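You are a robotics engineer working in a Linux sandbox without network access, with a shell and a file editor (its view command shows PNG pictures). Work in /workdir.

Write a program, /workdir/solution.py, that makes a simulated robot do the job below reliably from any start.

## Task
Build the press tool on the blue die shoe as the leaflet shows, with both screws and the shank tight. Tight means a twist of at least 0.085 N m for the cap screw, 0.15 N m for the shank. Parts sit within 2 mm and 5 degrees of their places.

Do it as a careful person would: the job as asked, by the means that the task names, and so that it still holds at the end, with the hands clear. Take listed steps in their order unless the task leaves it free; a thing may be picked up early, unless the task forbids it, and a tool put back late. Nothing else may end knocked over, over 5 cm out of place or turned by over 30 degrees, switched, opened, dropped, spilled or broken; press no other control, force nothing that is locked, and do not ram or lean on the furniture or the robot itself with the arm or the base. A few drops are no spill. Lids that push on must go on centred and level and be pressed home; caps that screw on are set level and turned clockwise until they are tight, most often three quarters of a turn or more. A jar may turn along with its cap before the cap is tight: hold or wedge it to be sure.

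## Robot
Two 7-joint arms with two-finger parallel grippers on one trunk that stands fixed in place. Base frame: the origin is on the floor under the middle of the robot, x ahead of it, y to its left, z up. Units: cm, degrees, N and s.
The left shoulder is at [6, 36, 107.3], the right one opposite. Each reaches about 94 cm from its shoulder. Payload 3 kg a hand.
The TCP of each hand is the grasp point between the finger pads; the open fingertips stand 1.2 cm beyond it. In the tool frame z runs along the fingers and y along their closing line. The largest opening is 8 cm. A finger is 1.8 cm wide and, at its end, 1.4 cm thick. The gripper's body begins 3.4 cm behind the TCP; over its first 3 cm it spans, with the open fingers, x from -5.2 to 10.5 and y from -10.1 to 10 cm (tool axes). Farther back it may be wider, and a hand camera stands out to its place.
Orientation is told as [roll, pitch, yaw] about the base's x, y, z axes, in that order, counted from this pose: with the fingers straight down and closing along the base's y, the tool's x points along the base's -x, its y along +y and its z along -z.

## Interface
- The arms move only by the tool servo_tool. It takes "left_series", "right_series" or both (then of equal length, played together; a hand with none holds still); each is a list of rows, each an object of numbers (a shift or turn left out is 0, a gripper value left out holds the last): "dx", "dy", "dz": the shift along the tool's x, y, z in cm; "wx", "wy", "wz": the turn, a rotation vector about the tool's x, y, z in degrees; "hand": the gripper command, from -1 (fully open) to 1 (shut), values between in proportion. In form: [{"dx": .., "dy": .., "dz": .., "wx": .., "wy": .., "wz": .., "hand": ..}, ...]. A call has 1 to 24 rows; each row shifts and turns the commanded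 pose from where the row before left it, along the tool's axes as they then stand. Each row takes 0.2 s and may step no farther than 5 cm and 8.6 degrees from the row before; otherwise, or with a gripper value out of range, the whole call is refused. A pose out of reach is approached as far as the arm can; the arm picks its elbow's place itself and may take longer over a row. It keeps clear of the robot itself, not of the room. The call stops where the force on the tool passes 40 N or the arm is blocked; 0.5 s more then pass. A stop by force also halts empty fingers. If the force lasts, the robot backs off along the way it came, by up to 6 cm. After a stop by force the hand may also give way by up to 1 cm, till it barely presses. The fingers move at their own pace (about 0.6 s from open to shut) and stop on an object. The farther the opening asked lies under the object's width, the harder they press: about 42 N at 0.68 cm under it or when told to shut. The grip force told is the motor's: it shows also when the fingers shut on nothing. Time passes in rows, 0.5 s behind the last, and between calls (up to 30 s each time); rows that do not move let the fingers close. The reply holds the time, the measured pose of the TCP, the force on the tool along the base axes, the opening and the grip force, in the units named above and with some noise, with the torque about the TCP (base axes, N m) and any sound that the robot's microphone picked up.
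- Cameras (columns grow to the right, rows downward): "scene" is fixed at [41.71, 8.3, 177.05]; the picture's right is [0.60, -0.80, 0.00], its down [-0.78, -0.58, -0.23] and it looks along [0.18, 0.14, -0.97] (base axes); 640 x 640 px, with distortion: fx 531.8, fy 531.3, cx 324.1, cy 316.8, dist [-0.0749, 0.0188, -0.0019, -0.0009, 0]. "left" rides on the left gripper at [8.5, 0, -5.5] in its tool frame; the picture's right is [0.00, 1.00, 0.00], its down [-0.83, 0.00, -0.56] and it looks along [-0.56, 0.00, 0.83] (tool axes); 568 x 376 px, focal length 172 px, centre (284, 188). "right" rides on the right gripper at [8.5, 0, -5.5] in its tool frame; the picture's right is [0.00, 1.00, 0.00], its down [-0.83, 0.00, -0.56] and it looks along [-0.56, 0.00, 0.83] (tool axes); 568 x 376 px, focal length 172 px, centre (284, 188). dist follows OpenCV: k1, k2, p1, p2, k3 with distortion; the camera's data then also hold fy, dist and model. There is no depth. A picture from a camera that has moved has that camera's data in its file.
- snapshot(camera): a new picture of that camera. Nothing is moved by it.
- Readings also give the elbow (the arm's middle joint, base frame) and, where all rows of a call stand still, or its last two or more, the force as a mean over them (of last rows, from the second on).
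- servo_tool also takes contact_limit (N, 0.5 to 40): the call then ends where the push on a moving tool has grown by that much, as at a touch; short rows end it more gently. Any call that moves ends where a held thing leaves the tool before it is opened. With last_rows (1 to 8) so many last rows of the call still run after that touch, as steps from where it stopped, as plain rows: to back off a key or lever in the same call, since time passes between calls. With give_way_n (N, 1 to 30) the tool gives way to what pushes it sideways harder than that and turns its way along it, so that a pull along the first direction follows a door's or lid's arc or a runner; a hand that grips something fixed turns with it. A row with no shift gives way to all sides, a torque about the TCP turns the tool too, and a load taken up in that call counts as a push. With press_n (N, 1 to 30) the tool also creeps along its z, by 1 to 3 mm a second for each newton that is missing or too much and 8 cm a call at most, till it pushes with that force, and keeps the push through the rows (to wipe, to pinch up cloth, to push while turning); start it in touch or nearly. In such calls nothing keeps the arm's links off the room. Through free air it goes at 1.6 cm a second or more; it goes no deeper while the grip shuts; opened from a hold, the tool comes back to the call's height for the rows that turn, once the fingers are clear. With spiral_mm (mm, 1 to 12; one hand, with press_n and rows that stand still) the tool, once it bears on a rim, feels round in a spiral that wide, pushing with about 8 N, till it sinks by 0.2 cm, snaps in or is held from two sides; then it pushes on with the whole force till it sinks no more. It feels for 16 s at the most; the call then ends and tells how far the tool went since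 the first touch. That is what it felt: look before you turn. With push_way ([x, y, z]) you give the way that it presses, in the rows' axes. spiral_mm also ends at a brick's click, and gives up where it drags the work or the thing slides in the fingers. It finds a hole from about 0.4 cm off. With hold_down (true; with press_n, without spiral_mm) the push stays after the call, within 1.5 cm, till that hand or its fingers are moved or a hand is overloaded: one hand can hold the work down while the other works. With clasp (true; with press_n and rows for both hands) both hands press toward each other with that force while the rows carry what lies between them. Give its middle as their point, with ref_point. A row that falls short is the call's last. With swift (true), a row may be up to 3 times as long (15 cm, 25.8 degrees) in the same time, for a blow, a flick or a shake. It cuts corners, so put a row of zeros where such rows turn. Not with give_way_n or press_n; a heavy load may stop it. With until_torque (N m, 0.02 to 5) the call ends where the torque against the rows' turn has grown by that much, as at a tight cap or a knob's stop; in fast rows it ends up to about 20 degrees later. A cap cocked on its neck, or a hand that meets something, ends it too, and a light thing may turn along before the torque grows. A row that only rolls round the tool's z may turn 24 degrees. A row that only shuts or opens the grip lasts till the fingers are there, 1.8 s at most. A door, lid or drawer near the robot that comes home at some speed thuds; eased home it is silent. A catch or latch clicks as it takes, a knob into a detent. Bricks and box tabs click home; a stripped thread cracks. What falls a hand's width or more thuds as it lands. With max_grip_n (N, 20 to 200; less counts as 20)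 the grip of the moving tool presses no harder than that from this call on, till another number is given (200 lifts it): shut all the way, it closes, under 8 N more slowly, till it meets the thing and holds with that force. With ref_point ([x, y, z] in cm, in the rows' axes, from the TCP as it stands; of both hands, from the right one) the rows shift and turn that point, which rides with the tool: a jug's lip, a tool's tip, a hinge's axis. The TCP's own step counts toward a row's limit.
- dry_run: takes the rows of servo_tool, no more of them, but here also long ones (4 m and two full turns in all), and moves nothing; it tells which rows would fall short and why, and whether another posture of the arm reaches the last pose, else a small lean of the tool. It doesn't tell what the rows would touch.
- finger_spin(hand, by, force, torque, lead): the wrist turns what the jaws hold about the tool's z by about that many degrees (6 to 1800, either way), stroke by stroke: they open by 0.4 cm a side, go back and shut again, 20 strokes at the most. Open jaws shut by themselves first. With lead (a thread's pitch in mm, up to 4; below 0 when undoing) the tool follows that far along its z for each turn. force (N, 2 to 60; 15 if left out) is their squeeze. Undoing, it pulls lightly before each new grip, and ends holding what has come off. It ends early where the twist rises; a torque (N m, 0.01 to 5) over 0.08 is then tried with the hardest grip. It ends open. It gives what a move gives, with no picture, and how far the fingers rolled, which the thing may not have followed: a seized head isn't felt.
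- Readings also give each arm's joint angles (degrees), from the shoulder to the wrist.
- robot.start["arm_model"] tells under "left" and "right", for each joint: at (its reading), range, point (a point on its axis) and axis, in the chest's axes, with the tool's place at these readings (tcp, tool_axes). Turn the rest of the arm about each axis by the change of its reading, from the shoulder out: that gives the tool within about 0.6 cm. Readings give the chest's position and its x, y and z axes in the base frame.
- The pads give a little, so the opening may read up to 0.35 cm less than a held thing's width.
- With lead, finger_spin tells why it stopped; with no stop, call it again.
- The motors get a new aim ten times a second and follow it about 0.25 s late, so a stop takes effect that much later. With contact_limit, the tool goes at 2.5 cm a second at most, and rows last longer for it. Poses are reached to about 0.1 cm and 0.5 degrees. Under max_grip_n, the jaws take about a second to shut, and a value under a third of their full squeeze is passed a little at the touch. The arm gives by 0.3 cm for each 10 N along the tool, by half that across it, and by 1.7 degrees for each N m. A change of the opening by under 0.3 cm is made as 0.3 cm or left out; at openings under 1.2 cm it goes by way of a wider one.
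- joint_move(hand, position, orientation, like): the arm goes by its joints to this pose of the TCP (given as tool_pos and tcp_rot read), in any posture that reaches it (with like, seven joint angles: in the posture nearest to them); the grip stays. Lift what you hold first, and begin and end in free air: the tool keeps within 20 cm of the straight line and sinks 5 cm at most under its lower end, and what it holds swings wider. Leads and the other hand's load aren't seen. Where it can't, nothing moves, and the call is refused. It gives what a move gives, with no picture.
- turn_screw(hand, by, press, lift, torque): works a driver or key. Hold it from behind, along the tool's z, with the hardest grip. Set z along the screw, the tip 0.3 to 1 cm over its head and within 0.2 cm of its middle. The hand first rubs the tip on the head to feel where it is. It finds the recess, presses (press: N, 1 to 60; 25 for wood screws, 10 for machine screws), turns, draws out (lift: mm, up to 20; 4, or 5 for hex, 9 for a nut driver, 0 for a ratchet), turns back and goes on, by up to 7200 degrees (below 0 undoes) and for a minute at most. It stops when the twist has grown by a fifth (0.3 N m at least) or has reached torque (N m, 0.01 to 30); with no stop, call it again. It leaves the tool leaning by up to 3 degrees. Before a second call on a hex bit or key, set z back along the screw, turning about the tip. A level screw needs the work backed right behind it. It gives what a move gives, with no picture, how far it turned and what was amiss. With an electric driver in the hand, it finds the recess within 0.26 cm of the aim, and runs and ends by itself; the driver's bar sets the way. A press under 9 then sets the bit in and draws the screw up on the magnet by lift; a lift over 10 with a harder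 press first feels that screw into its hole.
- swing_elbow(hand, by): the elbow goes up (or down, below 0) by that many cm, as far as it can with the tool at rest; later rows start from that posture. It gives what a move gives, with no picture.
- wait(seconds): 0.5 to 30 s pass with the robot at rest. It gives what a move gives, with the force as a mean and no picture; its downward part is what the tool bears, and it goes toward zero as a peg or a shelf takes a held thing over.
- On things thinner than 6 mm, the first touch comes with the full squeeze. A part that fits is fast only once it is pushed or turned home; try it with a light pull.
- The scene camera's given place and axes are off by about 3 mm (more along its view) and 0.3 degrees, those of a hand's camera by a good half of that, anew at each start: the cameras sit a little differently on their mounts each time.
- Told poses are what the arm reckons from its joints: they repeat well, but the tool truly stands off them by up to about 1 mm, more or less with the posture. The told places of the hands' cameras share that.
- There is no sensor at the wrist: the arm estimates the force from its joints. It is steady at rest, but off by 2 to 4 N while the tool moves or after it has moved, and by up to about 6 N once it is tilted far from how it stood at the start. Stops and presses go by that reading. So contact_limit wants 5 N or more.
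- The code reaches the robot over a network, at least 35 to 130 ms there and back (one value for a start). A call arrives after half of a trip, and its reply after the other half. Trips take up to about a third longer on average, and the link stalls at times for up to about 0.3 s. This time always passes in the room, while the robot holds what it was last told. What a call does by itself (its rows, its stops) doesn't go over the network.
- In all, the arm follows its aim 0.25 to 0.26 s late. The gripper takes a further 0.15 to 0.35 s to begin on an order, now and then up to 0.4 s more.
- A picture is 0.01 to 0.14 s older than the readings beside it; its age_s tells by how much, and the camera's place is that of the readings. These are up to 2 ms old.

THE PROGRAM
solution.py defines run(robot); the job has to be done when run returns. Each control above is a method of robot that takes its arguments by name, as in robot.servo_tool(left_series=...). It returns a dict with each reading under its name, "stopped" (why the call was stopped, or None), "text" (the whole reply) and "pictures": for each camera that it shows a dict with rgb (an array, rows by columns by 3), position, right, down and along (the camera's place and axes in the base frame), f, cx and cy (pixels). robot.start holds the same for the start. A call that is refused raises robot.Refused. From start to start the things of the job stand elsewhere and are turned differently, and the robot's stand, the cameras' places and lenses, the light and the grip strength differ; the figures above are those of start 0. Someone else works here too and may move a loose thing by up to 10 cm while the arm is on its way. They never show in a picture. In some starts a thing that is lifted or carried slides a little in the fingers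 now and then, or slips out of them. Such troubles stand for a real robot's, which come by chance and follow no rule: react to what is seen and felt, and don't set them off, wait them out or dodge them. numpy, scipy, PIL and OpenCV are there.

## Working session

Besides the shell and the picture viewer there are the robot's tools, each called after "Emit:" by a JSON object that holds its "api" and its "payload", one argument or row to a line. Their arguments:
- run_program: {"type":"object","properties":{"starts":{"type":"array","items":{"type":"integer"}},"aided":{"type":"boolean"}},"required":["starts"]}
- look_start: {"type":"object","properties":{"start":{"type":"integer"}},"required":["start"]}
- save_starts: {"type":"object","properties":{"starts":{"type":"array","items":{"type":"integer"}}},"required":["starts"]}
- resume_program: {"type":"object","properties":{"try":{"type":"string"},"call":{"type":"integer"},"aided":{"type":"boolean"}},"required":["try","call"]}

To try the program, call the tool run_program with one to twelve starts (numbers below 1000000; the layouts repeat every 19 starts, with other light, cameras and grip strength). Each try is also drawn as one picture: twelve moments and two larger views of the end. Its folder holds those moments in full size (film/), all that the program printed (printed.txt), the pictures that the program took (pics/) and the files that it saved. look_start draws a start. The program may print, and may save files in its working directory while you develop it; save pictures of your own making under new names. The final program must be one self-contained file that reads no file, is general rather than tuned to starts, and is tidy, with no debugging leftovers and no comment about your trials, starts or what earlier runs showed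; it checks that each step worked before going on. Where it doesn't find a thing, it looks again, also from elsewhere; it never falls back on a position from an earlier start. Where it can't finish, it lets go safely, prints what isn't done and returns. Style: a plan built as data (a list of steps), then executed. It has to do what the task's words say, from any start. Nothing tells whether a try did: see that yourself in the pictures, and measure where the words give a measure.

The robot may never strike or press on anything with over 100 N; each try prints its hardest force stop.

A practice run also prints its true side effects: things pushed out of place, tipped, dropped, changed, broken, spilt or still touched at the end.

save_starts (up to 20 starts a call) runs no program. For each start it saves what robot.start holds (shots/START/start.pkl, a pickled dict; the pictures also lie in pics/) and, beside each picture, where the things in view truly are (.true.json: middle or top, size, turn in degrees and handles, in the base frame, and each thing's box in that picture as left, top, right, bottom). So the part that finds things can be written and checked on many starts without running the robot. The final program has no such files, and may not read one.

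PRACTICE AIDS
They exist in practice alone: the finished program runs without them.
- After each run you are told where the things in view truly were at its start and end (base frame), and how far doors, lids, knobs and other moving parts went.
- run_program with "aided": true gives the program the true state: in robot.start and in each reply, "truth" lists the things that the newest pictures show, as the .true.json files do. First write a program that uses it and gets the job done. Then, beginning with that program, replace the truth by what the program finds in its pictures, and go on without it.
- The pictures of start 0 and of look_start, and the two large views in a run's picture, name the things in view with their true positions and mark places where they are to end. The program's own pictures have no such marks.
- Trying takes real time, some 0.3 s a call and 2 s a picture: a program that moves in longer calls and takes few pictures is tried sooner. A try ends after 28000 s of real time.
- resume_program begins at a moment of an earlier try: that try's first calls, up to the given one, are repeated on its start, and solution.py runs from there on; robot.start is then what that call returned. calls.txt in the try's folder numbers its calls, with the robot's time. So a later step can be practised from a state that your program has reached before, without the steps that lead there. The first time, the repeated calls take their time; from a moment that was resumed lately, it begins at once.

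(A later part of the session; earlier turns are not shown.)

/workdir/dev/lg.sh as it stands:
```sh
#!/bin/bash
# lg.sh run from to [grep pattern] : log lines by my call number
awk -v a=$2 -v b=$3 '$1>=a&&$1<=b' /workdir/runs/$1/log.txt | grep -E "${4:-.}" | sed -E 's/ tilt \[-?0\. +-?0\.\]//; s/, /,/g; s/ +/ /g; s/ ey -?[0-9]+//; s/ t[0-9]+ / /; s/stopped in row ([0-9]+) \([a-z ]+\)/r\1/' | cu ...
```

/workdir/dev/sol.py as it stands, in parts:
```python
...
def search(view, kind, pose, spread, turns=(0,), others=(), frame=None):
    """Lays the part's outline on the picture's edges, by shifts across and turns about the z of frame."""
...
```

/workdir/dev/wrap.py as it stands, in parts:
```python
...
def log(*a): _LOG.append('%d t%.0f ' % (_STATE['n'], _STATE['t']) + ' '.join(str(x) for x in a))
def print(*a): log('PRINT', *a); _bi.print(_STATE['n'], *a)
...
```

```bash
cd /workdir && W=150 dev/lg.sh 022_start19 296 345 | grep -v support; echo; W=150 dev/lg.sh 022_start22 278 325 | grep -v support
```

```text
297 move<bring l [65.98,8.59,90.81] [0.0,-0.4,-79.9] F [-0.2,2.1,-0.4] Tz 0.34 w 1.11 23.0 
299 held punch [0. 0. 0.] [0. 0. 0.] TRUE err [ 0.08 -0.02 -0.07] y-110.0 t0
299 fit check_load<bring punch [299] [65.98 8.56 85.08] yaw -109.6 tilt [-0.1 0.4] moved [-0.01 -0. 0. ] sup 0.92 TRUE err [ 0.07 -0.02 -0.07] y-110.0
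299 fit sight<sight_built punch plate [296,299] [65.91 7.22 81.5 ] yaw -89.8 moved [-0.1 0.14 0. ] sup 0.63 TRUE err [0.01 0.22 0. ] y-90.0 t0
300 move<bring l [65.97,8.7,89.23] [-0.2,0.1,-79.9] F [0.6,2.0,-0.2] Tz 0.26 w 1.11 23.4 
301 feel<lower l contact=7.0 [66.0,8.69,88.41] [-0.2,0.1,-79.9] F [0.9,1.0,-0.5] Tz 0.21 w 1.11 22.5 !! r6: touch
302 lower<fit l [65.85,8.72,88.62] [0.4,-0.1,-79.9] F [0.7,1.5,-2.2] Tz 0.03 w 1.11 23.0 
303 feel<lower l contact=7.0 [65.83,8.69,88.39] [0.4,-0.1,-79.9] F [0.3,1.3,-0.9] Tz 0.08 w 1.11 22.6 !! r4: touch
304 lower<fit l [66.1,8.75,88.61] [-0.3,0.1,-79.9] F [-1.4,0.8,-2.4] Tz 0.16 w 1.11 22.8 
305 feel<lower l contact=7.0 [66.11,8.73,88.38] [-0.2,0.1,-79.9] F [0.2,0.7,-1.3] Tz 0.22 w 1.11 23.3 !! r3: touch
306 lower<fit l [65.72,8.72,88.63] [-0.2,0.1,-79.9] F [0.7,0.8,-2.7] Tz 0.13 w 1.11 23.5 
307 feel<lower l contact=7.0 [65.77,8.7,88.36] [-0.2,0.1,-79.9] F [0.0,1.3,-1.4] Tz 0.2 w 1.11 23.0 !! r3: touch
308 lower<fit l [65.96,8.87,88.58] [0.4,-0.1,-79.9] F [-0.1,0.6,-2.9] Tz 0.13 w 1.11 22.8 
309 feel<lower l contact=7.0 [65.96,8.83,88.38] [0.4,-0.1,-79.9] F [0.2,0.7,-2.1] Tz 0.12 w 1.11 23.6 !! r4: touch
310 lower<fit l [65.83,8.65,88.63] [0.0,-0.1,-80.3] F [-0.1,1.2,-1.2] Tz 0.12 w 1.11 22.7 
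311 feel<lower l contact=7.0 [65.89,8.59,88.36] [0.0,0.0,-80.3] F [0.0,0.2,-1.2] Tz 0.22 w 1.11 23.8 !! r4: touch
312 lower<fit l [65.78,8.91,88.59] [0.0,0.0,-79.8] F [-0.5,-0.9,-3.2] Tz 0.12 w 1.11 23.0 
313 feel<lower l contact=7.0 [65.78,8.89,88.36] [-0.1,0.0,-79.8] F [-0.7,-0.4,-1.8] Tz 0.1 w 1.11 23.1 !! r3: touch
314 lower<fit l [66.03,8.58,88.64] [0.0,0.0,-79.8] F [-0.9,0.7,-2.0] Tz 0.07 w 1.11 23.4 
315 feel<lower l contact=7.0 [66.06,8.55,88.34] [0.0,0.0,-79.8] F [0.3,-0.5,-0.4] Tz 0.3 w 1.11 23.1 !! r4: touch
316 lower<fit l [66.21,8.7,88.56] [-0.1,0.0,-79.8] F [-0.7,-0.7,-1.6] Tz 0.15 w 1.11 22.9 
317 feel<lower l contact=7.0 [66.2,8.68,88.35] [-0.1,0.0,-79.8] F [-0.1,0.5,-0.3] Tz 0.33 w 1.11 23.1 !! r4: touch
318 lower<fit l [66.12,8.97,88.55] [0.0,-0.1,-80.4] F [-0.2,-1.0,-1.0] Tz 0.26 w 1.11 23.2 
319 feel<lower l contact=7.0 [66.15,8.97,88.35] [0.0,0.0,-80.3] F [-1.3,0.6,-1.0] Tz 0.23 w 1.11 22.9 !! r4: touch
320 lower<fit l [65.93,9.07,88.58] [0.0,0.0,-79.8] F [0.4,0.2,-1.2] Tz 0.16 w 1.11 22.9 
321 feel<lower l contact=7.0 [65.92,9.01,88.29] [0.0,-0.1,-79.9] F [0.1,0.3,-0.2] Tz 0.13 w 1.11 23.3 !! r4: touch
322 lower<fit l [65.68,8.98,88.54] [0.0,0.0,-79.9] F [0.2,0.4,-2.2] Tz 0.01 w 1.11 23.2 
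323 feel<lower l contact=7.0 [65.69,8.97,88.3] [0.0,0.0,-79.9] F [-0.6,0.2,-1.1] Tz 0.18 w 1.11 22.9 !! r3: touch
324 lower<fit l [65.57,8.71,88.54] [0.0,0.0,-79.8] F [-0.4,1.5,-2.6] Tz -0.02 w 1.11 22.9 
325 feel<lower l contact=7.0 [65.53,8.72,88.27] [-0.1,0.0,-79.8] F [0.5,0.5,-1.6] Tz 0.14 w 1.11 22.9 !! r3: touch
326 lower<fit l [65.69,8.5,88.48] [0.4,0.2,-79.9] F [0.0,1.5,-2.1] Tz 0.2 w 1.11 23.1 
327 feel<lower l contact=7.0 [65.74,8.42,88.23] [0.4,0.2,-79.9] F [0.9,0.6,-2.1] Tz 0.21 w 1.11 23.2 !! r4: touch
328 lower<fit l [65.9,8.44,88.52] [-0.1,0.0,-79.8] F [0.5,0.6,-2.2] Tz 0.19 w 1.11 23.0 
329 feel<lower l contact=7.0 [65.91,8.42,88.19] [-0.1,0.0,-79.9] F [0.3,-0.4,-1.4] Tz 0.29 w 1.11 23.0 !! r4: touch
330 lower<fit l [66.13,8.5,88.42] [-0.1,0.0,-79.9] F [-0.9,-0.7,-1.6] Tz 0.22 w 1.11 22.7 
331 feel<lower l contact=7.0 [66.14,8.52,88.11] [-0.1,0.0,-79.8] F [0.5,0.0,-1.2] Tz 0.27 w 1.11 23.9 !! r4: touch
332 lower<fit l [66.14,8.49,88.37] [0.0,0.0,-80.4] F [0.9,0.3,-2.9] Tz 0.14 w 1.11 22.7 
333 feel<lower l contact=7.0 [66.14,8.51,88.1] [0.0,0.0,-80.4] F [0.7,0.2,-0.7] Tz 0.26 w 1.11 23.0 !! r3: touch
334 lower<fit l [66.3,8.41,88.3] [-0.1,0.0,-79.9] F [0.0,0.7,-2.0] Tz 0.19 w 1.11 22.6 
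335 feel<lower l contact=7.0 [66.4,8.39,88.04] [-0.1,0.0,-79.9] F [0.2,-0.1,-0.6] Tz 0.28 w 1.11 22.8 !! r4: touch
336 lower<fit l [65.92,8.6,88.28] [0.0,0.0,-79.9] F [1.1,0.1,-2.5] Tz 0.13 w 1.11 23.3 
337 feel<lower l contact=7.0 [65.92,8.52,88.11] [-0.1,0.0,-79.9] F [1.0,0.5,-3.7] Tz 0.16 w 1.11 23.0 !! r4: touch
338 lower<fit l [66.18,8.7,88.36] [0.4,0.2,-79.9] F [-0.6,-0.2,-3.5] Tz -0.04 w 1.11 22.9 
339 feel<lower l contact=7.0 [66.23,8.66,87.61] [0.3,0.2,-79.8] F [0.2,-0.3,-1.4] Tz 0.19 w 1.11 22.7 !! r5: touch
340 lower<fit l [66.18,8.62,87.8] [0.0,-0.1,-79.8] F [1.0,1.3,-2.9] Tz 0.19 w 1.11 22.8 
341 feel<lower l contact=7.0 [66.22,8.52,87.49] [0.0,-0.1,-79.9] F [1.7,-1.2,-2.4] Tz 0.17 w 1.11 23.5 !! r4: touch
342 lower<fit l [66.38,8.71,87.69] [-0.2,0.0,-79.8] F [-0.6,-0.6,-2.5] Tz 0.13 w 1.11 23.1 
343 feel<lower l contact=7.0 [66.37,8.67,87.57] [-0.1,0.0,-79.8] F [0.4,-2.0,1.0] Tz 0.08 w 1.11 23.2 !! r4: touch
344 lower<fit l [66.15,8.66,87.7] [0.1,0.0,-79.9] F [2.7,-0.2,-0.5] Tz -0.03 w 1.11 22.9 
345 feel<lower l contact=7.0 [66.13,8.53,87.48] [0.2,-0.1,-80.0] F [0.6,-1.4,-0.7] Tz 0.03 w 1.11 23.5 !! r4: touch

279 move<bring l [61.05,3.47,90.72] [0.2,-0.1,-90.1] F [-0.8,-1.6,1.2] Tz 0.11 w 1.09 19.8 
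281 held punch [0. 0. 0.] [0. 0. 0.] TRUE err [ 0.07 -0.09 -0.07] y-140.0 t0
281 fit check_load<bring punch [281] [61.07 3.5 84.99] yaw -139.9 tilt [-0.2 0. ] moved [-0.01 -0. 0.01] sup 0.97 TRUE err [ 0.06 -0.09 -0.06] y-140.0
281 fit sight<sight_built punch plate [278,281] [60.88 2.05 81.5 ] yaw -89.8 moved [-0.13 0.05 0. ] sup 0.83 TRUE err [-0.02 0.15 0. ] y-90.0 t0
282 move<bring l [60.89,3.54,89.19] [0.1,-0.1,-90.0] F [-2.2,-1.3,0.6] Tz 0.29 w 1.09 20.1 
283 feel<lower l contact=7.0 [60.91,3.5,88.39] [0.1,-0.1,-90.0] F [-2.1,0.3,0.2] Tz 0.17 w 1.09 20.0 !! r6: touch
284 lower<fit l [60.85,3.6,88.62] [0.1,-0.1,-90.0] F [-2.8,1.1,-1.2] Tz -0.04 w 1.09 20.2 
285 feel<lower l contact=7.0 [60.79,3.55,88.38] [0.1,0.0,-90.0] F [-1.2,0.6,-0.3] Tz 0.06 w 1.09 20.4 !! r3: touch
286 lower<fit l [61.14,3.51,88.67] [0.1,-0.1,-90.0] F [-1.8,0.5,-0.9] Tz -0.03 w 1.09 19.4 
287 feel<lower l contact=7.0 [61.16,3.46,88.41] [0.1,-0.1,-90.0] F [-1.9,0.2,-0.9] Tz -0.11 w 1.09 20.1 !! r4: touch
288 lower<fit l [60.65,3.54,88.69] [0.1,-0.1,-90.0] F [-1.8,-0.6,-1.0] Tz -0.09 w 1.09 19.8 
289 feel<lower l contact=7.0 [60.68,3.59,88.36] [0.1,0.0,-90.0] F [-1.4,-0.8,-1.3] Tz 0.14 w 1.09 20.0 !! r4: touch
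290 lower<fit l [60.91,3.58,88.62] [-0.4,-0.3,-89.5] F [-1.2,-1.7,-0.4] Tz -0.09 w 1.09 19.6 
291 feel<lower l contact=7.0 [60.96,3.58,88.37] [-0.4,-0.3,-89.5] F [-0.3,-1.2,0.4] Tz 0.05 w 1.09 20.2 !! r4: touch
292 lower<fit l [60.81,3.43,88.61] [0.0,0.0,-90.0] F [-1.8,1.2,0.1] Tz -0.02 w 1.09 20.0 
293 feel<lower l contact=7.0 [60.83,3.4,88.34] [0.0,0.0,-90.0] F [-2.3,-0.2,0.1] Tz -0.04 w 1.09 19.2 !! r4: touch
294 lower<fit l [60.72,3.62,88.59] [0.0,0.0,-90.0] F [-1.0,-0.5,0.1] Tz 0.05 w 1.09 19.9 
295 feel<lower l contact=7.0 [60.73,3.65,88.31] [0.0,0.0,-90.0] F [-2.3,-0.5,-1.6] Tz 0.07 w 1.09 19.7 !! r4: touch
296 lower<fit l [61.01,3.38,88.56] [0.1,0.0,-90.0] F [-1.4,-0.2,-1.8] Tz 0.01 w 1.09 20.0 
297 feel<lower l contact=7.0 [61.0,3.41,88.33] [0.0,0.0,-90.0] F [-1.8,-0.4,-0.8] Tz -0.05 w 1.09 19.4 !! r3: touch
298 lower<fit l [61.18,3.47,88.59] [0.0,0.0,-90.0] F [-1.0,-0.2,-1.1] Tz 0.0 w 1.09 19.6 
299 feel<lower l contact=7.0 [61.2,3.47,88.35] [0.0,0.0,-90.0] F [-1.6,-0.6,-0.6] Tz 0.1 w 1.09 19.7 !! r3: touch
300 lower<fit l [61.05,3.7,88.53] [0.0,0.0,-90.0] F [-2.0,-1.0,-0.1] Tz 0.15 w 1.09 19.9 
301 feel<lower l contact=7.0 [61.06,3.72,88.32] [0.0,0.0,-90.0] F [-2.5,-0.6,-0.2] Tz 0.04 w 1.09 19.8 !! r4: touch
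302 lower<fit l [60.86,3.88,88.53] [0.0,0.0,-90.0] F [-0.1,0.0,-0.7] Tz -0.03 w 1.09 20.1 
303 feel<lower l contact=7.0 [60.89,3.84,88.3] [0.0,0.0,-90.0] F [-1.5,-1.6,0.4] Tz 0.12 w 1.12 19.9 !! r4: touch
304 lower<fit l [60.66,3.74,88.53] [0.1,0.0,-90.0] F [-1.1,-2.1,-1.5] Tz 0.05 w 1.12 20.2 
305 feel<lower l contact=7.0 [60.67,3.73,88.28] [0.0,0.0,-90.0] F [-1.4,-0.7,0.1] Tz 0.1 w 1.12 20.5 !! r4: touch
306 lower<fit l [60.56,3.56,88.48] [0.1,-0.3,-89.7] F [-1.8,-0.3,-1.1] Tz -0.02 w 1.12 19.8 
307 feel<lower l contact=7.0 [60.6,3.47,88.23] [0.2,-0.3,-89.7] F [-0.7,0.0,-0.6] Tz 0.03 w 1.12 20.3 !! r4: touch
308 lower<fit l [60.63,3.33,88.45] [0.1,-0.2,-90.2] F [-0.9,-0.4,-1.7] Tz 0.01 w 1.12 20.6 
309 feel<lower l contact=7.0 [60.59,3.35,88.24] [0.1,-0.3,-90.2] F [-0.9,-1.2,0.8] Tz 0.12 w 1.12 19.8 !! r4: touch
310 lower<fit l [60.89,3.23,88.49] [-0.1,0.2,-89.7] F [-2.0,-1.5,-1.5] Tz -0.13 w 1.12 20.0 
311 feel<lower l contact=7.0 [60.85,3.24,88.16] [-0.2,0.2,-89.6] F [-1.3,-2.0,-1.1] Tz -0.04 w 1.12 19.6 !! r4: touch
312 lower<fit l [61.12,3.3,88.42] [0.1,-0.3,-90.1] F [-1.8,-1.6,-0.3] Tz -0.15 w 1.12 20.4 
313 feel<lower l contact=7.0 [61.17,3.21,88.13] [0.1,-0.3,-90.2] F [-1.8,-0.5,-0.2] Tz 0.1 w 1.12 19.8 !! r4: touch
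314 lower<fit l [61.1,3.29,88.4] [-0.1,0.2,-89.7] F [-1.1,-0.3,0.5] Tz -0.12 w 1.12 20.0 
315 feel<lower l contact=7.0 [61.04,3.28,88.09] [-0.1,0.1,-89.7] F [-2.1,0.0,-0.2] Tz -0.07 w 1.12 20.2 !! r4: touch
316 lower<fit l [61.32,3.31,88.31] [0.1,-0.3,-90.2] F [-2.3,-0.7,-0.6] Tz -0.19 w 1.12 19.8 
317 feel<lower l contact=7.0 [61.33,3.24,88.01] [0.1,-0.3,-90.2] F [-1.4,-0.9,-0.8] Tz -0.03 w 1.12 19.9 !! r4: touch
318 lower<fit l [60.92,3.39,88.3] [0.0,0.1,-89.7] F [-2.0,-1.0,-1.0] Tz -0.09 w 1.12 20.0 
319 feel<lower l contact=7.0 [60.87,3.34,87.83] [-0.1,0.1,-89.7] F [-2.1,-1.4,-1.2] Tz 0.04 w 1.12 20.1 !! r4: touch
320 lower<fit l [60.96,3.36,88.16] [0.0,0.1,-90.2] F [-2.8,0.6,-1.6] Tz 0.04 w 1.12 20.0 
321 feel<lower l contact=7.0 [60.97,3.21,87.32] [-0.1,0.0,-90.2] F [-2.1,-3.9,0.4] Tz 0.08 w 1.12 20.1 !! r6: touch
322 lower<fit l [60.94,3.4,87.51] [0.2,-0.4,-89.7] F [-0.6,-1.0,0.7] Tz -0.03 w 1.12 20.4 
323 feel<lower l contact=7.0 [61.01,3.25,87.19] [0.2,-0.4,-89.7] F [0.1,-2.4,-0.9] Tz -0.09 w 1.12 19.7 !! r5: touch
324 lower<fit l [61.04,3.44,87.4] [0.2,0.4,-90.2] F [-2.0,-1.1,-0.7] Tz -0.01 w 1.12 20.2 
325 feel<lower l contact=7.0 [61.0,3.38,87.22] [0.2,0.3,-90.1] F [-0.9,-1.3,-0.4] Tz -0.09 w 1.12 20.3 !! r4: touch
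```

```bash
cd /workdir && cat > dev/hops.py <<'E'
import sys,glob,re,collections
R=collections.defaultdict(list)
for f in sorted(glob.glob('/workdir/runs/'+sys.argv[1]+'/log.txt')):
    kind=None;n=0;zs=[]
    for l in open(f):
        m=re.search(r' (held|SLID) ([a-z ]+) \[',l)
        if m or 'let_go' in l or 'PRINT' in l:
            if zs: R[kind].append(str(len(zs)) if len(zs)==1 else '%d(%s@%s)'%(len(zs),f.split('start')[1][:-8],l.split()[0]))
            zs=[]
            if m: kind=m.group(2)
        if 'feel<lower' in l: zs.append(l)
for k,v in R.items(): print(k,v.count('1'),'x1',*[a for a in v if a!='1'])
E
python3 dev/hops.py '022*'; grep -h SLID runs/022*/log.txt | cut -c1-150; grep -h " held " runs/022*/log.txt | python3 -c "
import sys,re
for l in sys.stdin:
    m=re.search(r'err \[(.*?)\] y\S+ t(\d+)',l)
    if m and (max(abs(float(x)) for x in m.group(1).split())>0.18 or int(m.group(2))>1): print(l.strip()[:120])
"
```

```text
guide pillar 14 x1
die bush 14 x1 2(20@131) 2(21@136)
stripper plate 7 x1
die spring 16 x1 8(24@362)
punch plate 6 x1
punch 7 x1 28(19@356) 16(20@292) 8(20@317) 26(20@599) 24(22@330) 22(22@614)
clamp bridge 4 x1 16(19@434) 17(19@477) 21(19@528) 20(19@577) 16(19@618) 16(19@659) 16(19@700)
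cap screw 4 x1 20(21@666) 21(21@717) 16(33@644) 14(33@681)
hex driver 1 x1
shank 1 x1
442 t644 SLID clamp bridge [-0.23  0.   -0.07] [-0. -8. -0.] TRUE err [0.07 0.19 0.02] y-90.0 t6
485 t696 SLID clamp bridge [-0.17 -0.   -0.07] [-0. -6. -0.] TRUE err [0.03 0.21 0.03] y-90.0 t5
536 t756 SLID clamp bridge [-0.01 -0.   -0.05] [-0. -6. -0.] TRUE err [0.06 0.11 0.03] y-90.0 t6
585 t814 SLID clamp bridge [ 0.09 -0.    0.02] [-0. -2. -0.] TRUE err [ 0.01 -0.08 -0.04] y-90.0 t6
707 t964 SLID clamp bridge [-0.22  0.    0.23] [-0. -4. -0.] TRUE err [0.16 0.06 0.32] y0.0 t7
56 t89 SLID die bush [0.06 0.   0.3 ] [-0. -1. -0.] TRUE err [-0.02  0.07  0.  ] y-34.0 t0
626 t862 held clamp bridge [0. 0. 0.] [0. 0. 0.] TRUE err [ 0.02 -0.1   0.02] y-90.0 t7
667 t912 held clamp bridge [0. 0. 0.] [0. 0. 0.] TRUE err [ 0.06 -0.08 -0.06] y-90.0 t6
300 t425 held punch [0. 0. 0.] [0. 0. 0.] TRUE err [ 0.24 -0.38 -0.13] y-107.0 t11
108 t179 held guide pillar [0. 0. 0.] [0. 0. 0.] TRUE err [ 0.12  0.25 -0.03] y-80.0 t0
131 t212 held die bush [0. 0. 0.] [0. 0. 0.] TRUE err [ 0.09  0.19 -0.07] y-130.0 t0
213 t334 held die spring [0. 0. 0.] [0. 0. 0.] TRUE err [-0.05  0.21  0.01] y90.0 t0
674 t1075 held cap screw [0. 0. 0.] [0. 0. 0.] TRUE err [ 0.06 -0.21  0.04] y-91.0 t8
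250 t385 held punch plate [0. 0. 0.] [0. 0. 0.] TRUE err [-0.03  0.01  0.2 ] y-90.0 t1
353 t527 held cap screw [0. 0. 0.] [0. 0. 0.] TRUE err [-0.02  0.09 -0.01] y-140.0 t2
652 t1038 held cap screw [0. 0. 0.] [0. 0. 0.] TRUE err [-0.06 -0.2  -0.  ] y-125.0 t11
```

```bash
cd /workdir && grep -E "dry|PRINT" runs/022_start32/log.txt | head -8 | cut -c1-220; grep -h dry runs/022*/log.txt | cut -d' ' -f3- | cut -c1-100 | sort | uniq -c | sort -rn | head; grep -n -i "dry" runs/022_start32/calls.txt | head -2 | cut -c1-700; cat dev/fake.py | head -80
```

```text
38 t62 dry left hand would fall short: row 1, 2 (row 1: the arm is stretched; short by 9.0 cm and 60.0 degrees; another posture of the arm reaches the last pose)
39 t62 dry left hand would fall short: row 1, 2 (row 1: the arm is stretched; short by 9.0 cm and 55.0 degrees; another posture of the arm reaches the last pose)
40 t62 dry left hand would fall short: row 1, 2 (row 1: the arm is stretched; short by 9.0 cm and 60.0 degrees; another posture of the arm reaches the last pose)
41 t62 dry left hand would fall short: row 1, 2 (row 1: the arm is stretched; short by 9.0 cm and 55.0 degrees; another posture of the arm reaches the last pose)
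42 t62 dry left hand would fall short: row 1, 2 (row 1: the arm is stretched; short by 9.0 cm and 60.0 degrees; another posture of the arm reaches the last pose)
43 t62 dry left hand would fall short: row 1, 2 (row 1: the arm is stretched; short by 9.0 cm and 55.0 degrees; another posture of the arm reaches the last pose)
44 t62 dry left hand would fall short: row 1, 2 (row 1: the arm is stretched; short by 9.0 cm and 60.0 degrees; another posture of the arm reaches the last pose)
45 t62 dry left hand would fall short: row 1, 2 (row 1: the arm is stretched; short by 9.0 cm and 55.0 degrees; another posture of the arm reaches the last pose)
    448 dry left hand would fall short: row 1, 2 (row 1: the arm is stretched; short by 9.0 cm and 60.0 degr
    448 dry left hand would fall short: row 1, 2 (row 1: the arm is stretched; short by 9.0 cm and 55.0 degr
     16 dry every row is in reach
      1 dry left hand would fall short: row 1, 2, 3 (row 1: the arm is stretched; short by 1.5 cm and 22.0 d
38:38 63.5 s dry_run
39:39 63.8 s dry_run
# fake.py layouts|all drop_probability [seed] [v] : kinematic stand-in to exercise the control flow and the planner
import os; os.environ['OMP_NUM_THREADS']=os.environ['OPENBLAS_NUM_THREADS']='1'
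import sys,glob,pickle,time,traceback; sys.path.insert(0,'/workdir/dev')
import show, sol
from sol import *
from multiprocessing import Pool
np.set_printoptions(precision=1, suppress=True, linewidth=200); cv2.setNumThreads(1)
class Refused(Exception): pass
class Fake:
    Refused=Refused
    def __init__(s,lay,p,seed):
        s.start=pickle.load(open(f'/workdir/shots/{lay}/start.pkl','rb')); s.rng=np.random.default_rng([seed,lay]); s.p=p
        s.pose={h:Hand(s,h).pose for h in ('left','right')}; s.w={'left':8.,'right':8.}; s.held={'left':None,'right':None}; s.n=0; s.tz=0; s.true={}; s.log=[]; s.near=9
    def reply(s,stopped=None):
        r=dict(stopped=stopped,text='')
        for h,p in s.pose.items():
            r[h+'_tool_pos']=p.pos; r[h+'_tcp_rot']=Rotation.from_matrix(p.axes@FINGERS_DOWN).as_euler('xyz',degrees=True); r[h+'_grip_width']=s.w[h]; r[h+'_ft_torque']=[0,0,s.tz]; r[h+'_contact_force']=[0,0,0]
        return r
    def servo_tool(s,contact_limit=None,**k):
        (name,rows),=k.items(); h=name[:-7]; s.n+=1; b=s.b; assert 1<=len(rows)<=24
        who=[f.name for f in traceback.extract_stack()]; s.tz=.4*('wind' in who)
        drop=s.rng.integers(len(rows)) if s.held[h] and 'travel' in who and s.rng.random()<s.p/2 else -1
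        for i,r in enumerate(rows):
            d=np.array([r[c] for c in ('dx','dy','dz')]); w=np.array([r[c] for c in ('wx','wy','wz')])
            assert np.linalg.norm(d)<=5 and (np.linalg.norm(w)<=8.6 or (abs(w[2])<=24 and not d.any() and not w[:2].any())),r
            s.pose[h]=s.pose[h]@Pose(d,turn(w))
            if 'hand' in r:
                want=4*(1-r['hand'])
                if want>0: s.held[h]=None; s.w[h]=want
                elif not s.held[h]:
                    t=min((t for t in b.things if t.kind.grip),key=lambda t:np.linalg.norm(np.vstack([t.pose.out(core(t.kind)),t.middle])-s.pose[h].pos,axis=1).min())
                    if s.w[h]>0: s.held[h]=t; s.w[h]=t.kind.width-.1
            if i==drop:
                t=s.held[h]; s.held[h]=None; s.w[h]=0; s.fall(t,s.pose[h].pos); return s.reply('the held thing left the tool')
        return s.reply()
    def fall(s,t,at):
        k=t.kind; others=[o for o in s.b.things if o is not t]
        for _ in range(999):
            spot=np.r_[at[:2]+s.rng.normal(0,4+_/20,2),TABLE]
            p=resting(k,spot,s.rng.uniform(0,360),0 if k.box or (k.stands and s.rng.random()<.4) else lying_tilt(k)); P=p.out(skin(k))+.05*UP
            if not any(o.contains(P).any() or Thing(k,p).contains(o.pose.out(skin(o.kind))).any() for o in others): break
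        s.true[k]=p; s.log.append('  DROP %s at %s tilt %.0f'%(k.name,spot,p.tilt))
    def wait(s,seconds): return s.reply()
    def dry_run(s,**k): assert all(1<=len(r)<=24 for r in k.values()),k; return dict(text='ok')
    def snapshot(s,camera): return dict(pictures={camera:s.start['pictures'][camera]})
def job(a):
    lay,p,seed=a; R=Fake(lay,p,seed); t0=time.time()
    d=show.load([r for r in sorted(glob.glob('/workdir/runs/0[12][089]_start%d'%lay)) if os.path.exists(r+'/log.pkl')][-1].split('/')[-1])
    vs=[show.view(d,n) for n in sorted(d['views'])[1:6]]
    def overview(b,aside=0): O['overview'](b,aside); return vs[:4],vs[4]
    def init(b,r): O['init'](b,r); R.b=b
    def refine_(views,kind,pose,*a,**k): r=O['refine'](views,kind,pose,*a,**k) if (views[0] in vs or 'v' in sys.argv) else 0; return r if views[0] in vs else (pose,.8)
    def seated(b,view,thing,seat): return O['seated'](b,view,thing,seat).shifted(-.6*UP*thing.built)
    def locate_(views,kind,near,spread,others,guesses=()):
        if 'v' in sys.argv: O['locate'](views,kind,near,spread,others,guesses)
        p=R.true[kind]; return [(.9 if np.abs(Thing(kind,p).middle-near)[:2].max()<spread else .3,p)]
    def put(b,place,stance):
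        k=b.load.thing.kind; R.log.append('  put %s %s tilt %.0f'%(k.name,place.pos,place.tilt)); R.true[k]=resting(k,np.r_[place.pos[:2],TABLE],0) if 5<place.tilt<30 else place; O['put'](b,place,stance)
    def take(b,g):
        if g.thing.handled or g.cost>8: R.log.append('  take %s %s cost %.1f lean %s'%(g.thing.kind.name,g.hand.side,g.cost,[int(np.degrees(np.arcsin(-t.axes[2,0]))) for t in g.tools]))
        O['take'](b,g)
    Bench.overview=overview; Bench.__init__=init; Hand.calibrate=lambda h,v,shoe:shoe; sol.refine=refine_; Finder.sight_seated=seated; sol.locate=locate_; Fitter.put_down=put; Fitter.take=take
    sol.find_slide=lambda v,k,h:('v' in sys.argv and O['slide'](v,k,h),h)[1]; sol.search=lambda v,k,p,*a,**kw:O['search'](v,k,p,*a,**kw) if v in vs or 'v' in sys.argv else p
    sol.print=lambda *a:R.log.append(' '.join(a)[:110]) if 'left the tool' not in a[0] else 0
    try: sol.run(R)
    except Exception: R.log.append(traceback.format_exc()[-600:])
    ok=R.log[-1].startswith('The press'); L=R.log[:-1] if ok else R.log
    if ok and 'q' in sys.argv: L=[]
    if not ok and 'q' in sys.argv: L=L[max([i for i,l in enumerate(L) if 'DROP' in l]+[0]):]
    return '\n'.join(['layout %d %s drops %d calls %d %.0fs'%(lay,'ok' if ok else 'FAIL',sum('DROP' in l for l in R.log),R.n,time.time()-t0)]+list(dict.fromkeys(L)))
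O=dict(overview=Bench.overview,init=Bench.__init__,refine=refine,seated=Finder.sight_seated,locate=locate,put=Fitter.put_down,take=Fitter.take,slide=find_slide,search=search)
if __name__=='__main__':
    lays=range(19) if sys.argv[1]=='all' else map(int,sys.argv[1].split(',')); seed=int(sys.argv[3]) if sys.argv[3:] else 0
    for r in Pool(2).imap(job,[(l,float(sys.argv[2]),seed) for l in lays]): print(r,flush=True)
```

```bash
cd /workdir && cp -r src bak/src_022 && W=170 dev/lg.sh 022_start32 33 39; grep -E "PLAN" runs/019_start13/log.txt runs/02[01]_start13/log.txt runs/021_start32/log.txt 2>/dev/null| head -5 | cut -c1-200; grep -B2 -A3 "row 1, 2, 3" runs/022*/log.txt | cut -c1-250; time python3 dev/fake.py all 0 0 2>&1 | cut -c1-100 | grep -v "^  put" | tr '\n' ';' | sed 's/;layout/\nlayout/g; s/  take//g; s/ drops 0//g; s/cost//g'
```

```text
35 move<travel l [74.74,-2.42,84.02] [-0.2,-0.2,0.1] F [0.7,0.3,-0.8] Tz -0.08 w 1.5 0.1 
37 fit calibrate<calibrate die shoe [31] [75.91 -2.79 73.89] yaw -90.0 moved [-0.08 0.24 -0.11] sup 0.93 
37 fit calibrate<calibrate die shoe [34] [76.13 -2.85 73.89] yaw -89.9 moved [ 0.14 0.17 -0.11] sup 0.99 
37 fit calibrate<calibrate die shoe [37] [75.9 -2.8 73.91] yaw -89.9 moved [-0.08 0.22 -0.09] sup 0.98 
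37 STEP fetch each far die bush
38 dry left hand would fall short: row 1,2 (row 1: the arm is stretched; short by 9.0 cm and 60.0 degrees; another posture of the arm reaches the last pose)
39 dry left hand would fall short: row 1,2 (row 1: the arm is stretched; short by 9.0 cm and 55.0 degrees; another posture of the arm reaches the last pose)
runs/019_start13/log.txt:23 t47 PLAN die bush left cost 14.3 [91.37 20.94 76.68] yaw -190 lean -27
runs/019_start13/log.txt:39 t73 PLAN guide pillar left cost 0.0 [77.58 31.62 82.2 ] yaw -59 lean -0
runs/019_start13/log.txt:56 t99 PLAN guide pillar left cost 4.8 [82.24 31.55 82.51] yaw -59 lean 14
runs/019_start13/log.txt:74 t125 PLAN die bush right cost 4.9 [63.   -5.98 76.4 ] yaw 80 lean -0
runs/019_start13/log.txt:92 t157 PLAN die bush right cost 7.7 [69.73  2.76 76.4 ] yaw 160 lean -0
runs/022_start33/log.txt-35 t60 fit calibrate<calibrate die shoe [35] [76.14  7.02 73.88] yaw -89.6 tilt [0. 0.] moved [ 0.15  0.01 -0.12] sup 0.94 
runs/022_start33/log.txt-35 t60 STEP fetch each far die bush
runs/022_start33/log.txt:36 t60 dry left hand would fall short: row 1, 2, 3 (row 1: the arm is stretched; short by 1.5 cm and 22.0 degrees; another posture of the arm reaches the last po
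runs/022_start33/log.txt-37 t64     move<travel l [75.93, 6.98, 105.02] [0.0, -0.1, -0.1] F [0.0, 1.3, -0.8] Tz -0.21 w 1.49 0.2 ey 26 
runs/022_start33/log.txt-38 t68     move<travel l [52.01, 55.98, 104.98] [-0.1, -0.1, -0.1] F [-0.9, 0.6, 0.3] Tz -0.09 w 1.49 0.1 ey 39 
runs/022_start33/log.txt-39 t68 dry every row is in reach
layout 0 ok calls 359 10s
layout 1 ok calls 360 10s
layout 2 ok calls 378 14s; die spring right  8.5 lean [-20, -20]; die bush left  11.3 lean [20, 20]; die spring right  2.8 lean [0, 0]
layout 3 ok calls 361 10s; die bush left  8.8 lean [8, 8]
layout 4 ok calls 354 11s
layout 5 ok calls 370 11s; die spring left  9.9 lean [26, 26]; die spring left  2.8 lean [0, 0]
layout 6 ok calls 357 9s
layout 7 ok calls 360 13s
layout 8 ok calls 360 10s
layout 9 ok calls 363 11s
layout 10 ok calls 379 10s; die bush left  3.0 lean [0, 0]
layout 11 ok calls 357 10s
layout 12 ok calls 374 9s; die bush left  3.0 lean [0, 0]; hex driver right  10.4 lean [20, 20, 20]
layout 13 ok calls 397 13s; die bush left  15.3 lean [-26, -26]; die bush left  5.9 lean [0, 0]; die spring left  3.0 lean [0, 0]; hex driver right  22.7 lean [-34, -34, -34]
layout 14 ok calls 389 11s; die bush right  20.4 lean [-34, -34]; die spring left  9.9 lean [26, 26]; die bush left  3.0 lean [0, 0]; die bush left  9.8 lean [8, 8]; stripper plate right  13.4 lean [14, 14]; die spring left  2.8 lean [0, 0]; hex driver right  14.3 lean [26, 26, 26]
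layout 15 ok calls 359 9s
layout 16 ok calls 357 8s; die bush left  10.1 lean [8, 8]
layout 17 ok calls 358 12s
layout 18 ok calls 355 10s; die bush left  9.4 lean [8, 8];
real	1m43.123s
user	3m22.585s
sys	0m0.599s
```

```bash
cd /workdir
grep -H LOCATE runs/022*/log.txt | grep "spread 3" | python3 -c "
import sys,re,collections,numpy as np
R=collections.defaultdict(list)
for l in sys.stdin:
    m=re.search(r'start(\d+)/log.txt:(\d+) .*LOCATE ([a-z ]+) \[.*score (\S+) \[(.*?)\] tilt (\d+)(?: TRUE err \[(.*?)\] y\S+ t(\d+))?',l)
    e=np.linalg.norm([float(x) for x in m.group(7).split()]) if m.group(7) else 99
    R[m.group(3),'ok' if e<.5 else 'near' if e<4 else 'none'].append(m.group(4)+('' if e>4 else '(%s:%s e%.1f t%s/%s z%.0f)'%(m.group(1),m.group(2),e,m.group(6),m.group(8),float(m.group(5).split()[2]))))
for k in sorted(R): print(k,*R[k])
"; cat dev/drops.py dev/t_locate.py
```

```text
('cap screw', 'near') 0.42(21:406 e2.9 t126/0 z85) 0.41(21:449 e2.9 t126/0 z86) 0.66(21:572 e3.9 t149/0 z78) 0.38(33:694 e2.6 t85/0 z83)
('cap screw', 'none') 0.59 0.58 0.64 0.55 0.68 0.57 0.56 0.67 0.60 0.65 0.66 0.63 0.63 0.55 0.57 0.64 0.62 0.60 0.64 0.61 0.61 0.56 0.65 0.65 0.64 0.68 0.62 0.61 0.63 0.53 0.66 0.65 0.66 0.65 0.60 0.58 0.60 0.38 0.50 0.49 0.37 0.62 0.61 0.58 0.48 0.51 0.62 0.60 0.65 0.65 0.61 0.72 0.54
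('cap screw', 'ok') 0.81(33:714 e0.1 t80/84 z74)
('die bush', 'ok') 1.10(19:151 e0.1 t0/0 z75)
('die spring', 'near') 0.52(24:268 e0.7 t0/0 z76) 0.53(24:278 e0.6 t0/0 z76) 0.55(24:289 e0.7 t0/0 z76) 0.59(24:431 e0.8 t136/0 z84) 0.52(24:440 e0.7 t57/0 z83) 0.52(24:450 e1.0 t144/0 z84) 0.61(24:459 e0.8 t141/0 z84) 0.55(24:468 e0.9 t129/0 z84) 0.56(24:529 e1.0 t137/0 z84) 0.60(24:538 e1.0 t126/0 z84) 0.52(24:548 e1.0 t144/0 z84) 0.59(24:557 e0.8 t140/0 z84) 0.52(24:566 e0.8 t16/0 z83) 0.55(24:627 e0.9 t138/0 z84) 0.61(24:636 e0.6 t24/0 z83) 0.52(24:646 e2.0 t144/0 z85) 0.58(24:655 e0.9 t38/0 z84) 0.54(24:664 e1.0 t52/0 z84)
('die spring', 'ok') 0.67(24:239 e0.1 t0/0 z80) 0.67(24:258 e0.1 t0/0 z80) 0.67(24:299 e0.1 t0/0 z80)
('punch', 'near') 0.56(20:330 e0.6 t86/87 z83) 0.60(22:459 e3.3 t89/0 z76)
('punch', 'none') 0.64 0.62 0.59 0.60 0.55 0.50 0.51 0.49 0.79 0.72 0.70 0.69 0.80 0.70 0.55 0.49 0.40 0.59 0.65 0.61 0.61 0.70 0.63 0.61 0.64 0.66 0.71 0.69 0.66
('punch', 'ok') 0.52(20:358 e0.4 t86/87 z83) 0.50(20:368 e0.1 t86/87 z83) 0.55(20:406 e0.1 t86/87 z83) 0.58(20:612 e0.4 t86/87 z83) 0.89(22:647 e0.0 t86/86 z74)
import sys,glob; sys.path.insert(0,'/workdir/dev')
from show import *
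np.set_printoptions(precision=2, suppress=True, linewidth=200)
def drops(pat='020_*'):
    for r in sorted(glob.glob('/workdir/runs/'+pat)):
        r=r.split('/')[-1]; d=load(r); prev=[]
        for s in d['steps']:
            if s['name']!='DROP': continue
            kind=KINDS[s['kind']]; th=things(s['things']); known=[t.pose.out([0,0,kind.height/2]) for t in th if t.kind is kind]+[c for k,c in prev if k is kind]
            T={}
            for n in s['views']:
                for t in d['views'][n]['truth']: T[t['name'],tuple(np.round(t['centre']))]=t
            c=[t for t in T.values() if t['name']==kind.name]
            if not c: continue
            t=max(c,key=lambda t:min([np.linalg.norm(k-t['centre']) for k in known]+[99]))
            prev.append((kind,np.array(t['centre'])))
            home=Pose(*s['home']); athome=np.linalg.norm(home.out([0,0,kind.height/2])-t['centre'])<.6 and t['tilt']<10
            yield dict(run=r,d=d,kind=kind,things=th,views=s['views'],truth=t,spot=s['spot'],home=home,athome=athome,all=list(T.values()),leaflets=[Pose(*p) for p in s['leaflets']])
if __name__=='__main__':
    ims=[]
    for e in drops():
        t=e['truth']
        if e['athome'] or (e['kind'] in (BUSH,SPRING) and t['tilt']<5): continue
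        vs=[view(e['d'],n) for n in e['views']]; c=np.array(t['centre'])
        v=max(vs,key=lambda v:v.shows(c[None])[0]*unit(v.camera.pos-c)[2])
        g=np.arange(-9,9,.09); P=np.dstack([*np.meshgrid(-g,-g)[::-1],np.zeros((len(g),)*2)])+c
        im=sample(v.rgb,v.project(P),cv2.INTER_CUBIC).clip(0,255).astype(np.uint8).copy()
        cv2.putText(im,'%s %d %s t%d'%(e['run'][9:],e['views'][0],e['kind'].name[-6:],t['tilt']),(2,12),0,.42,(255,0,255)); ims.append(im)
    while len(ims)%8: ims.append(0*ims[0])
    cv2.imwrite('/tmp/o.png',np.vstack([np.hstack(ims[i:i+8]) for i in range(0,len(ims),8)])[...,::-1])
import os; os.environ['OMP_NUM_THREADS']=os.environ['OPENBLAS_NUM_THREADS']='1'
import sys,time; sys.path.insert(0,'/workdir/dev')
from drops import *
from multiprocessing import Pool
cv2.setNumThreads(1)
def job(run):
    out=[]; extra=[]
    for e in drops(run):
        kind=e['kind']; vs=[view(e['d'],n) for n in e['views']]
        for v in vs:
            for l in e['leaflets']: v.cover(leaflet_skin(l)[v.camera.into(leaflet_skin(l))[:,2]>1]) if (v.camera.into(leaflet_skin(l))[:,2]>1).sum()>3 else 0
        sh=e['things'][0]; others=e['things']+[Thing(k,sh.pose@upright(*p),True) for k,p in SHOE_FIXINGS]+extra
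        t0=time.time(); F=locate(vs,kind,e['spot']*[1,1,0]+[0,0,75],14,others,[e['home']]); dt=time.time()-t0
        t=e['truth']; err=[f[-1].out([0,0,kind.height/2])-t['centre'] for f in F]; tl=[f[-1].tilt for f in F]
        sym=kind in (PILLAR,BUSH,SPRING)
        ok=[np.linalg.norm(a)<.5 and min(abs(b-t['tilt']),abs(180-b-t['tilt']) if sym else 99)<8 for a,b in zip(err,tl)]
        wrong=max([f[0] for f,a in zip(F,err) if np.linalg.norm(a)>1]+[0])
        if any(ok): extra.append(Thing(kind,F[ok.index(True)][-1]))
        out.append((ok[0],e['athome'],'%s %d %-7s %s ok=%s sc %.2f sup %.2f col %.2f other %.2f err %s tilt %.0f/%d %.0fs'%(run[9:],e['views'][0],kind.name[-7:],'home' if e['athome'] else '    ',''.join('01'[int(o)] for o in ok),*F[0][:3],wrong,err[0],tl[0],t['tilt'],dt),F[0][0],wrong,err[0]))
    return out
if __name__=='__main__':
    runs=[r.split('/')[-1] for r in sorted(glob.glob('/workdir/runs/020_*'))]
    R=sum(Pool(6).map(job,runs),[])
    for r in R:
        if not r[0] or r[3]-r[4]<.12 or 'v' in sys.argv: print(r[2])
    G=[r for r in R if r[0]]
    print(len(G),len(R),'scores',np.percentile([r[3] for r in G],[0,5,25,50]),'others',np.percentile([r[4] for r in G],[50,75,95,100]),np.std([r[5] for r in G if not r[1]],0),np.mean([r[5] for r in G if not r[1]],0))
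```

```bash
cd /workdir && grep -H LOCATE runs/022*/log.txt | grep "spread 3" | grep -E "punch|screw" | grep -E "score 0\.(6[7-9]|7|8)" | sed -E 's/runs.022_//; s/.log.txt//; s/ t[0-9]+ LOCATE//; s/spread 3.0 score//; s/ +/ /g' | cut -c1-110
```

```text
start20:483 punch [477, 480, 483] spread 34 score 0.79 [90.48 12.24 74.47] tilt 86 TRUE err [ 25.48 -12.36 -2.
start20:494 punch [487, 490, 494] 0.72 [91.51 12.18 74.55] tilt 102 TRUE err [ 26.51 -12.42 -2.75] y-104.0 t0
start20:503 punch [497, 500, 503] 0.70 [39.4 33.07 74.47] tilt 86 TRUE err [-25.6 8.47 -2.83] y-104.0 t0
start20:513 punch [507, 510, 513] 0.69 [39.75 28.42 73.94] tilt 93 TRUE err [-25.25 3.82 -3.36] y-104.0 t0
start20:633 punch [626, 630, 633] 0.80 [77.28 9.11 75.94] tilt 134 TRUE err [16.38 8.11 -7.26] y-160.0 t87
start21:478 cap screw [472, 475, 478] 0.68 [ 48.97 -14.1 77.45] tilt 131 TRUE err [-21.93 -4.5 -6.75] y-102.0 
start21:535 cap screw [529, 532, 535] 0.67 [73.65 20.3 77.6 ] tilt 140 TRUE err [3.55 8.4 0.9 ] y-84.0 t0
start21:903 cap screw [897, 900, 903] spread 34 score 0.68 [69.24 20.02 78.15] tilt 180 TRUE err [-1.06 28.02 
start22:343 punch [337, 340, 343] 0.70 [63.44 5.9 77.28] tilt 111 TRUE err [ 2.64 0.8 -5.92] y-177.0 t87
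start22:479 punch [473, 476, 479] 0.70 [39.54 30.84 74.47] tilt 86 TRUE err [-11.26 3.64 -2.83] y-118.0 t0
start22:527 punch [521, 524, 527] 0.71 [39.39 31.97 74.47] tilt 86 TRUE err [-11.41 4.77 -2.83] y-118.0 t0
start22:537 punch [531, 534, 537] 0.69 [39.56 31.4 74.47] tilt 86 TRUE err [-11.24 4.2 -2.83] y-118.0 t0
start22:647 punch [639, 643, 647] 0.89 [52.57 13.48 74.47] tilt 86 TRUE err [-0.03 -0.02 -0.03] y111.0 t86
start33:569 cap screw [563, 566, 569] 0.72 [53.54 31.54 76.67] tilt 157 TRUE err [-18.46 -0.46 -0.03] y-99.0 t
start33:714 cap screw [707, 710, 714] 0.81 [71.94 20.92 74.46] tilt 80 TRUE err [-0.06 0.02 0.06] y56.0 t84
```

```bash
cd /workdir && python3 dev/show.py 022_start20 /tmp/o.png 4 1.6 184,60,384,240 490 500 630 022_start21:422 022_start21:475 022_start21:532 022_start22:340 022_start33:566 365 368 022_start21:403 022_start24:236
```

```text
(no output)
```

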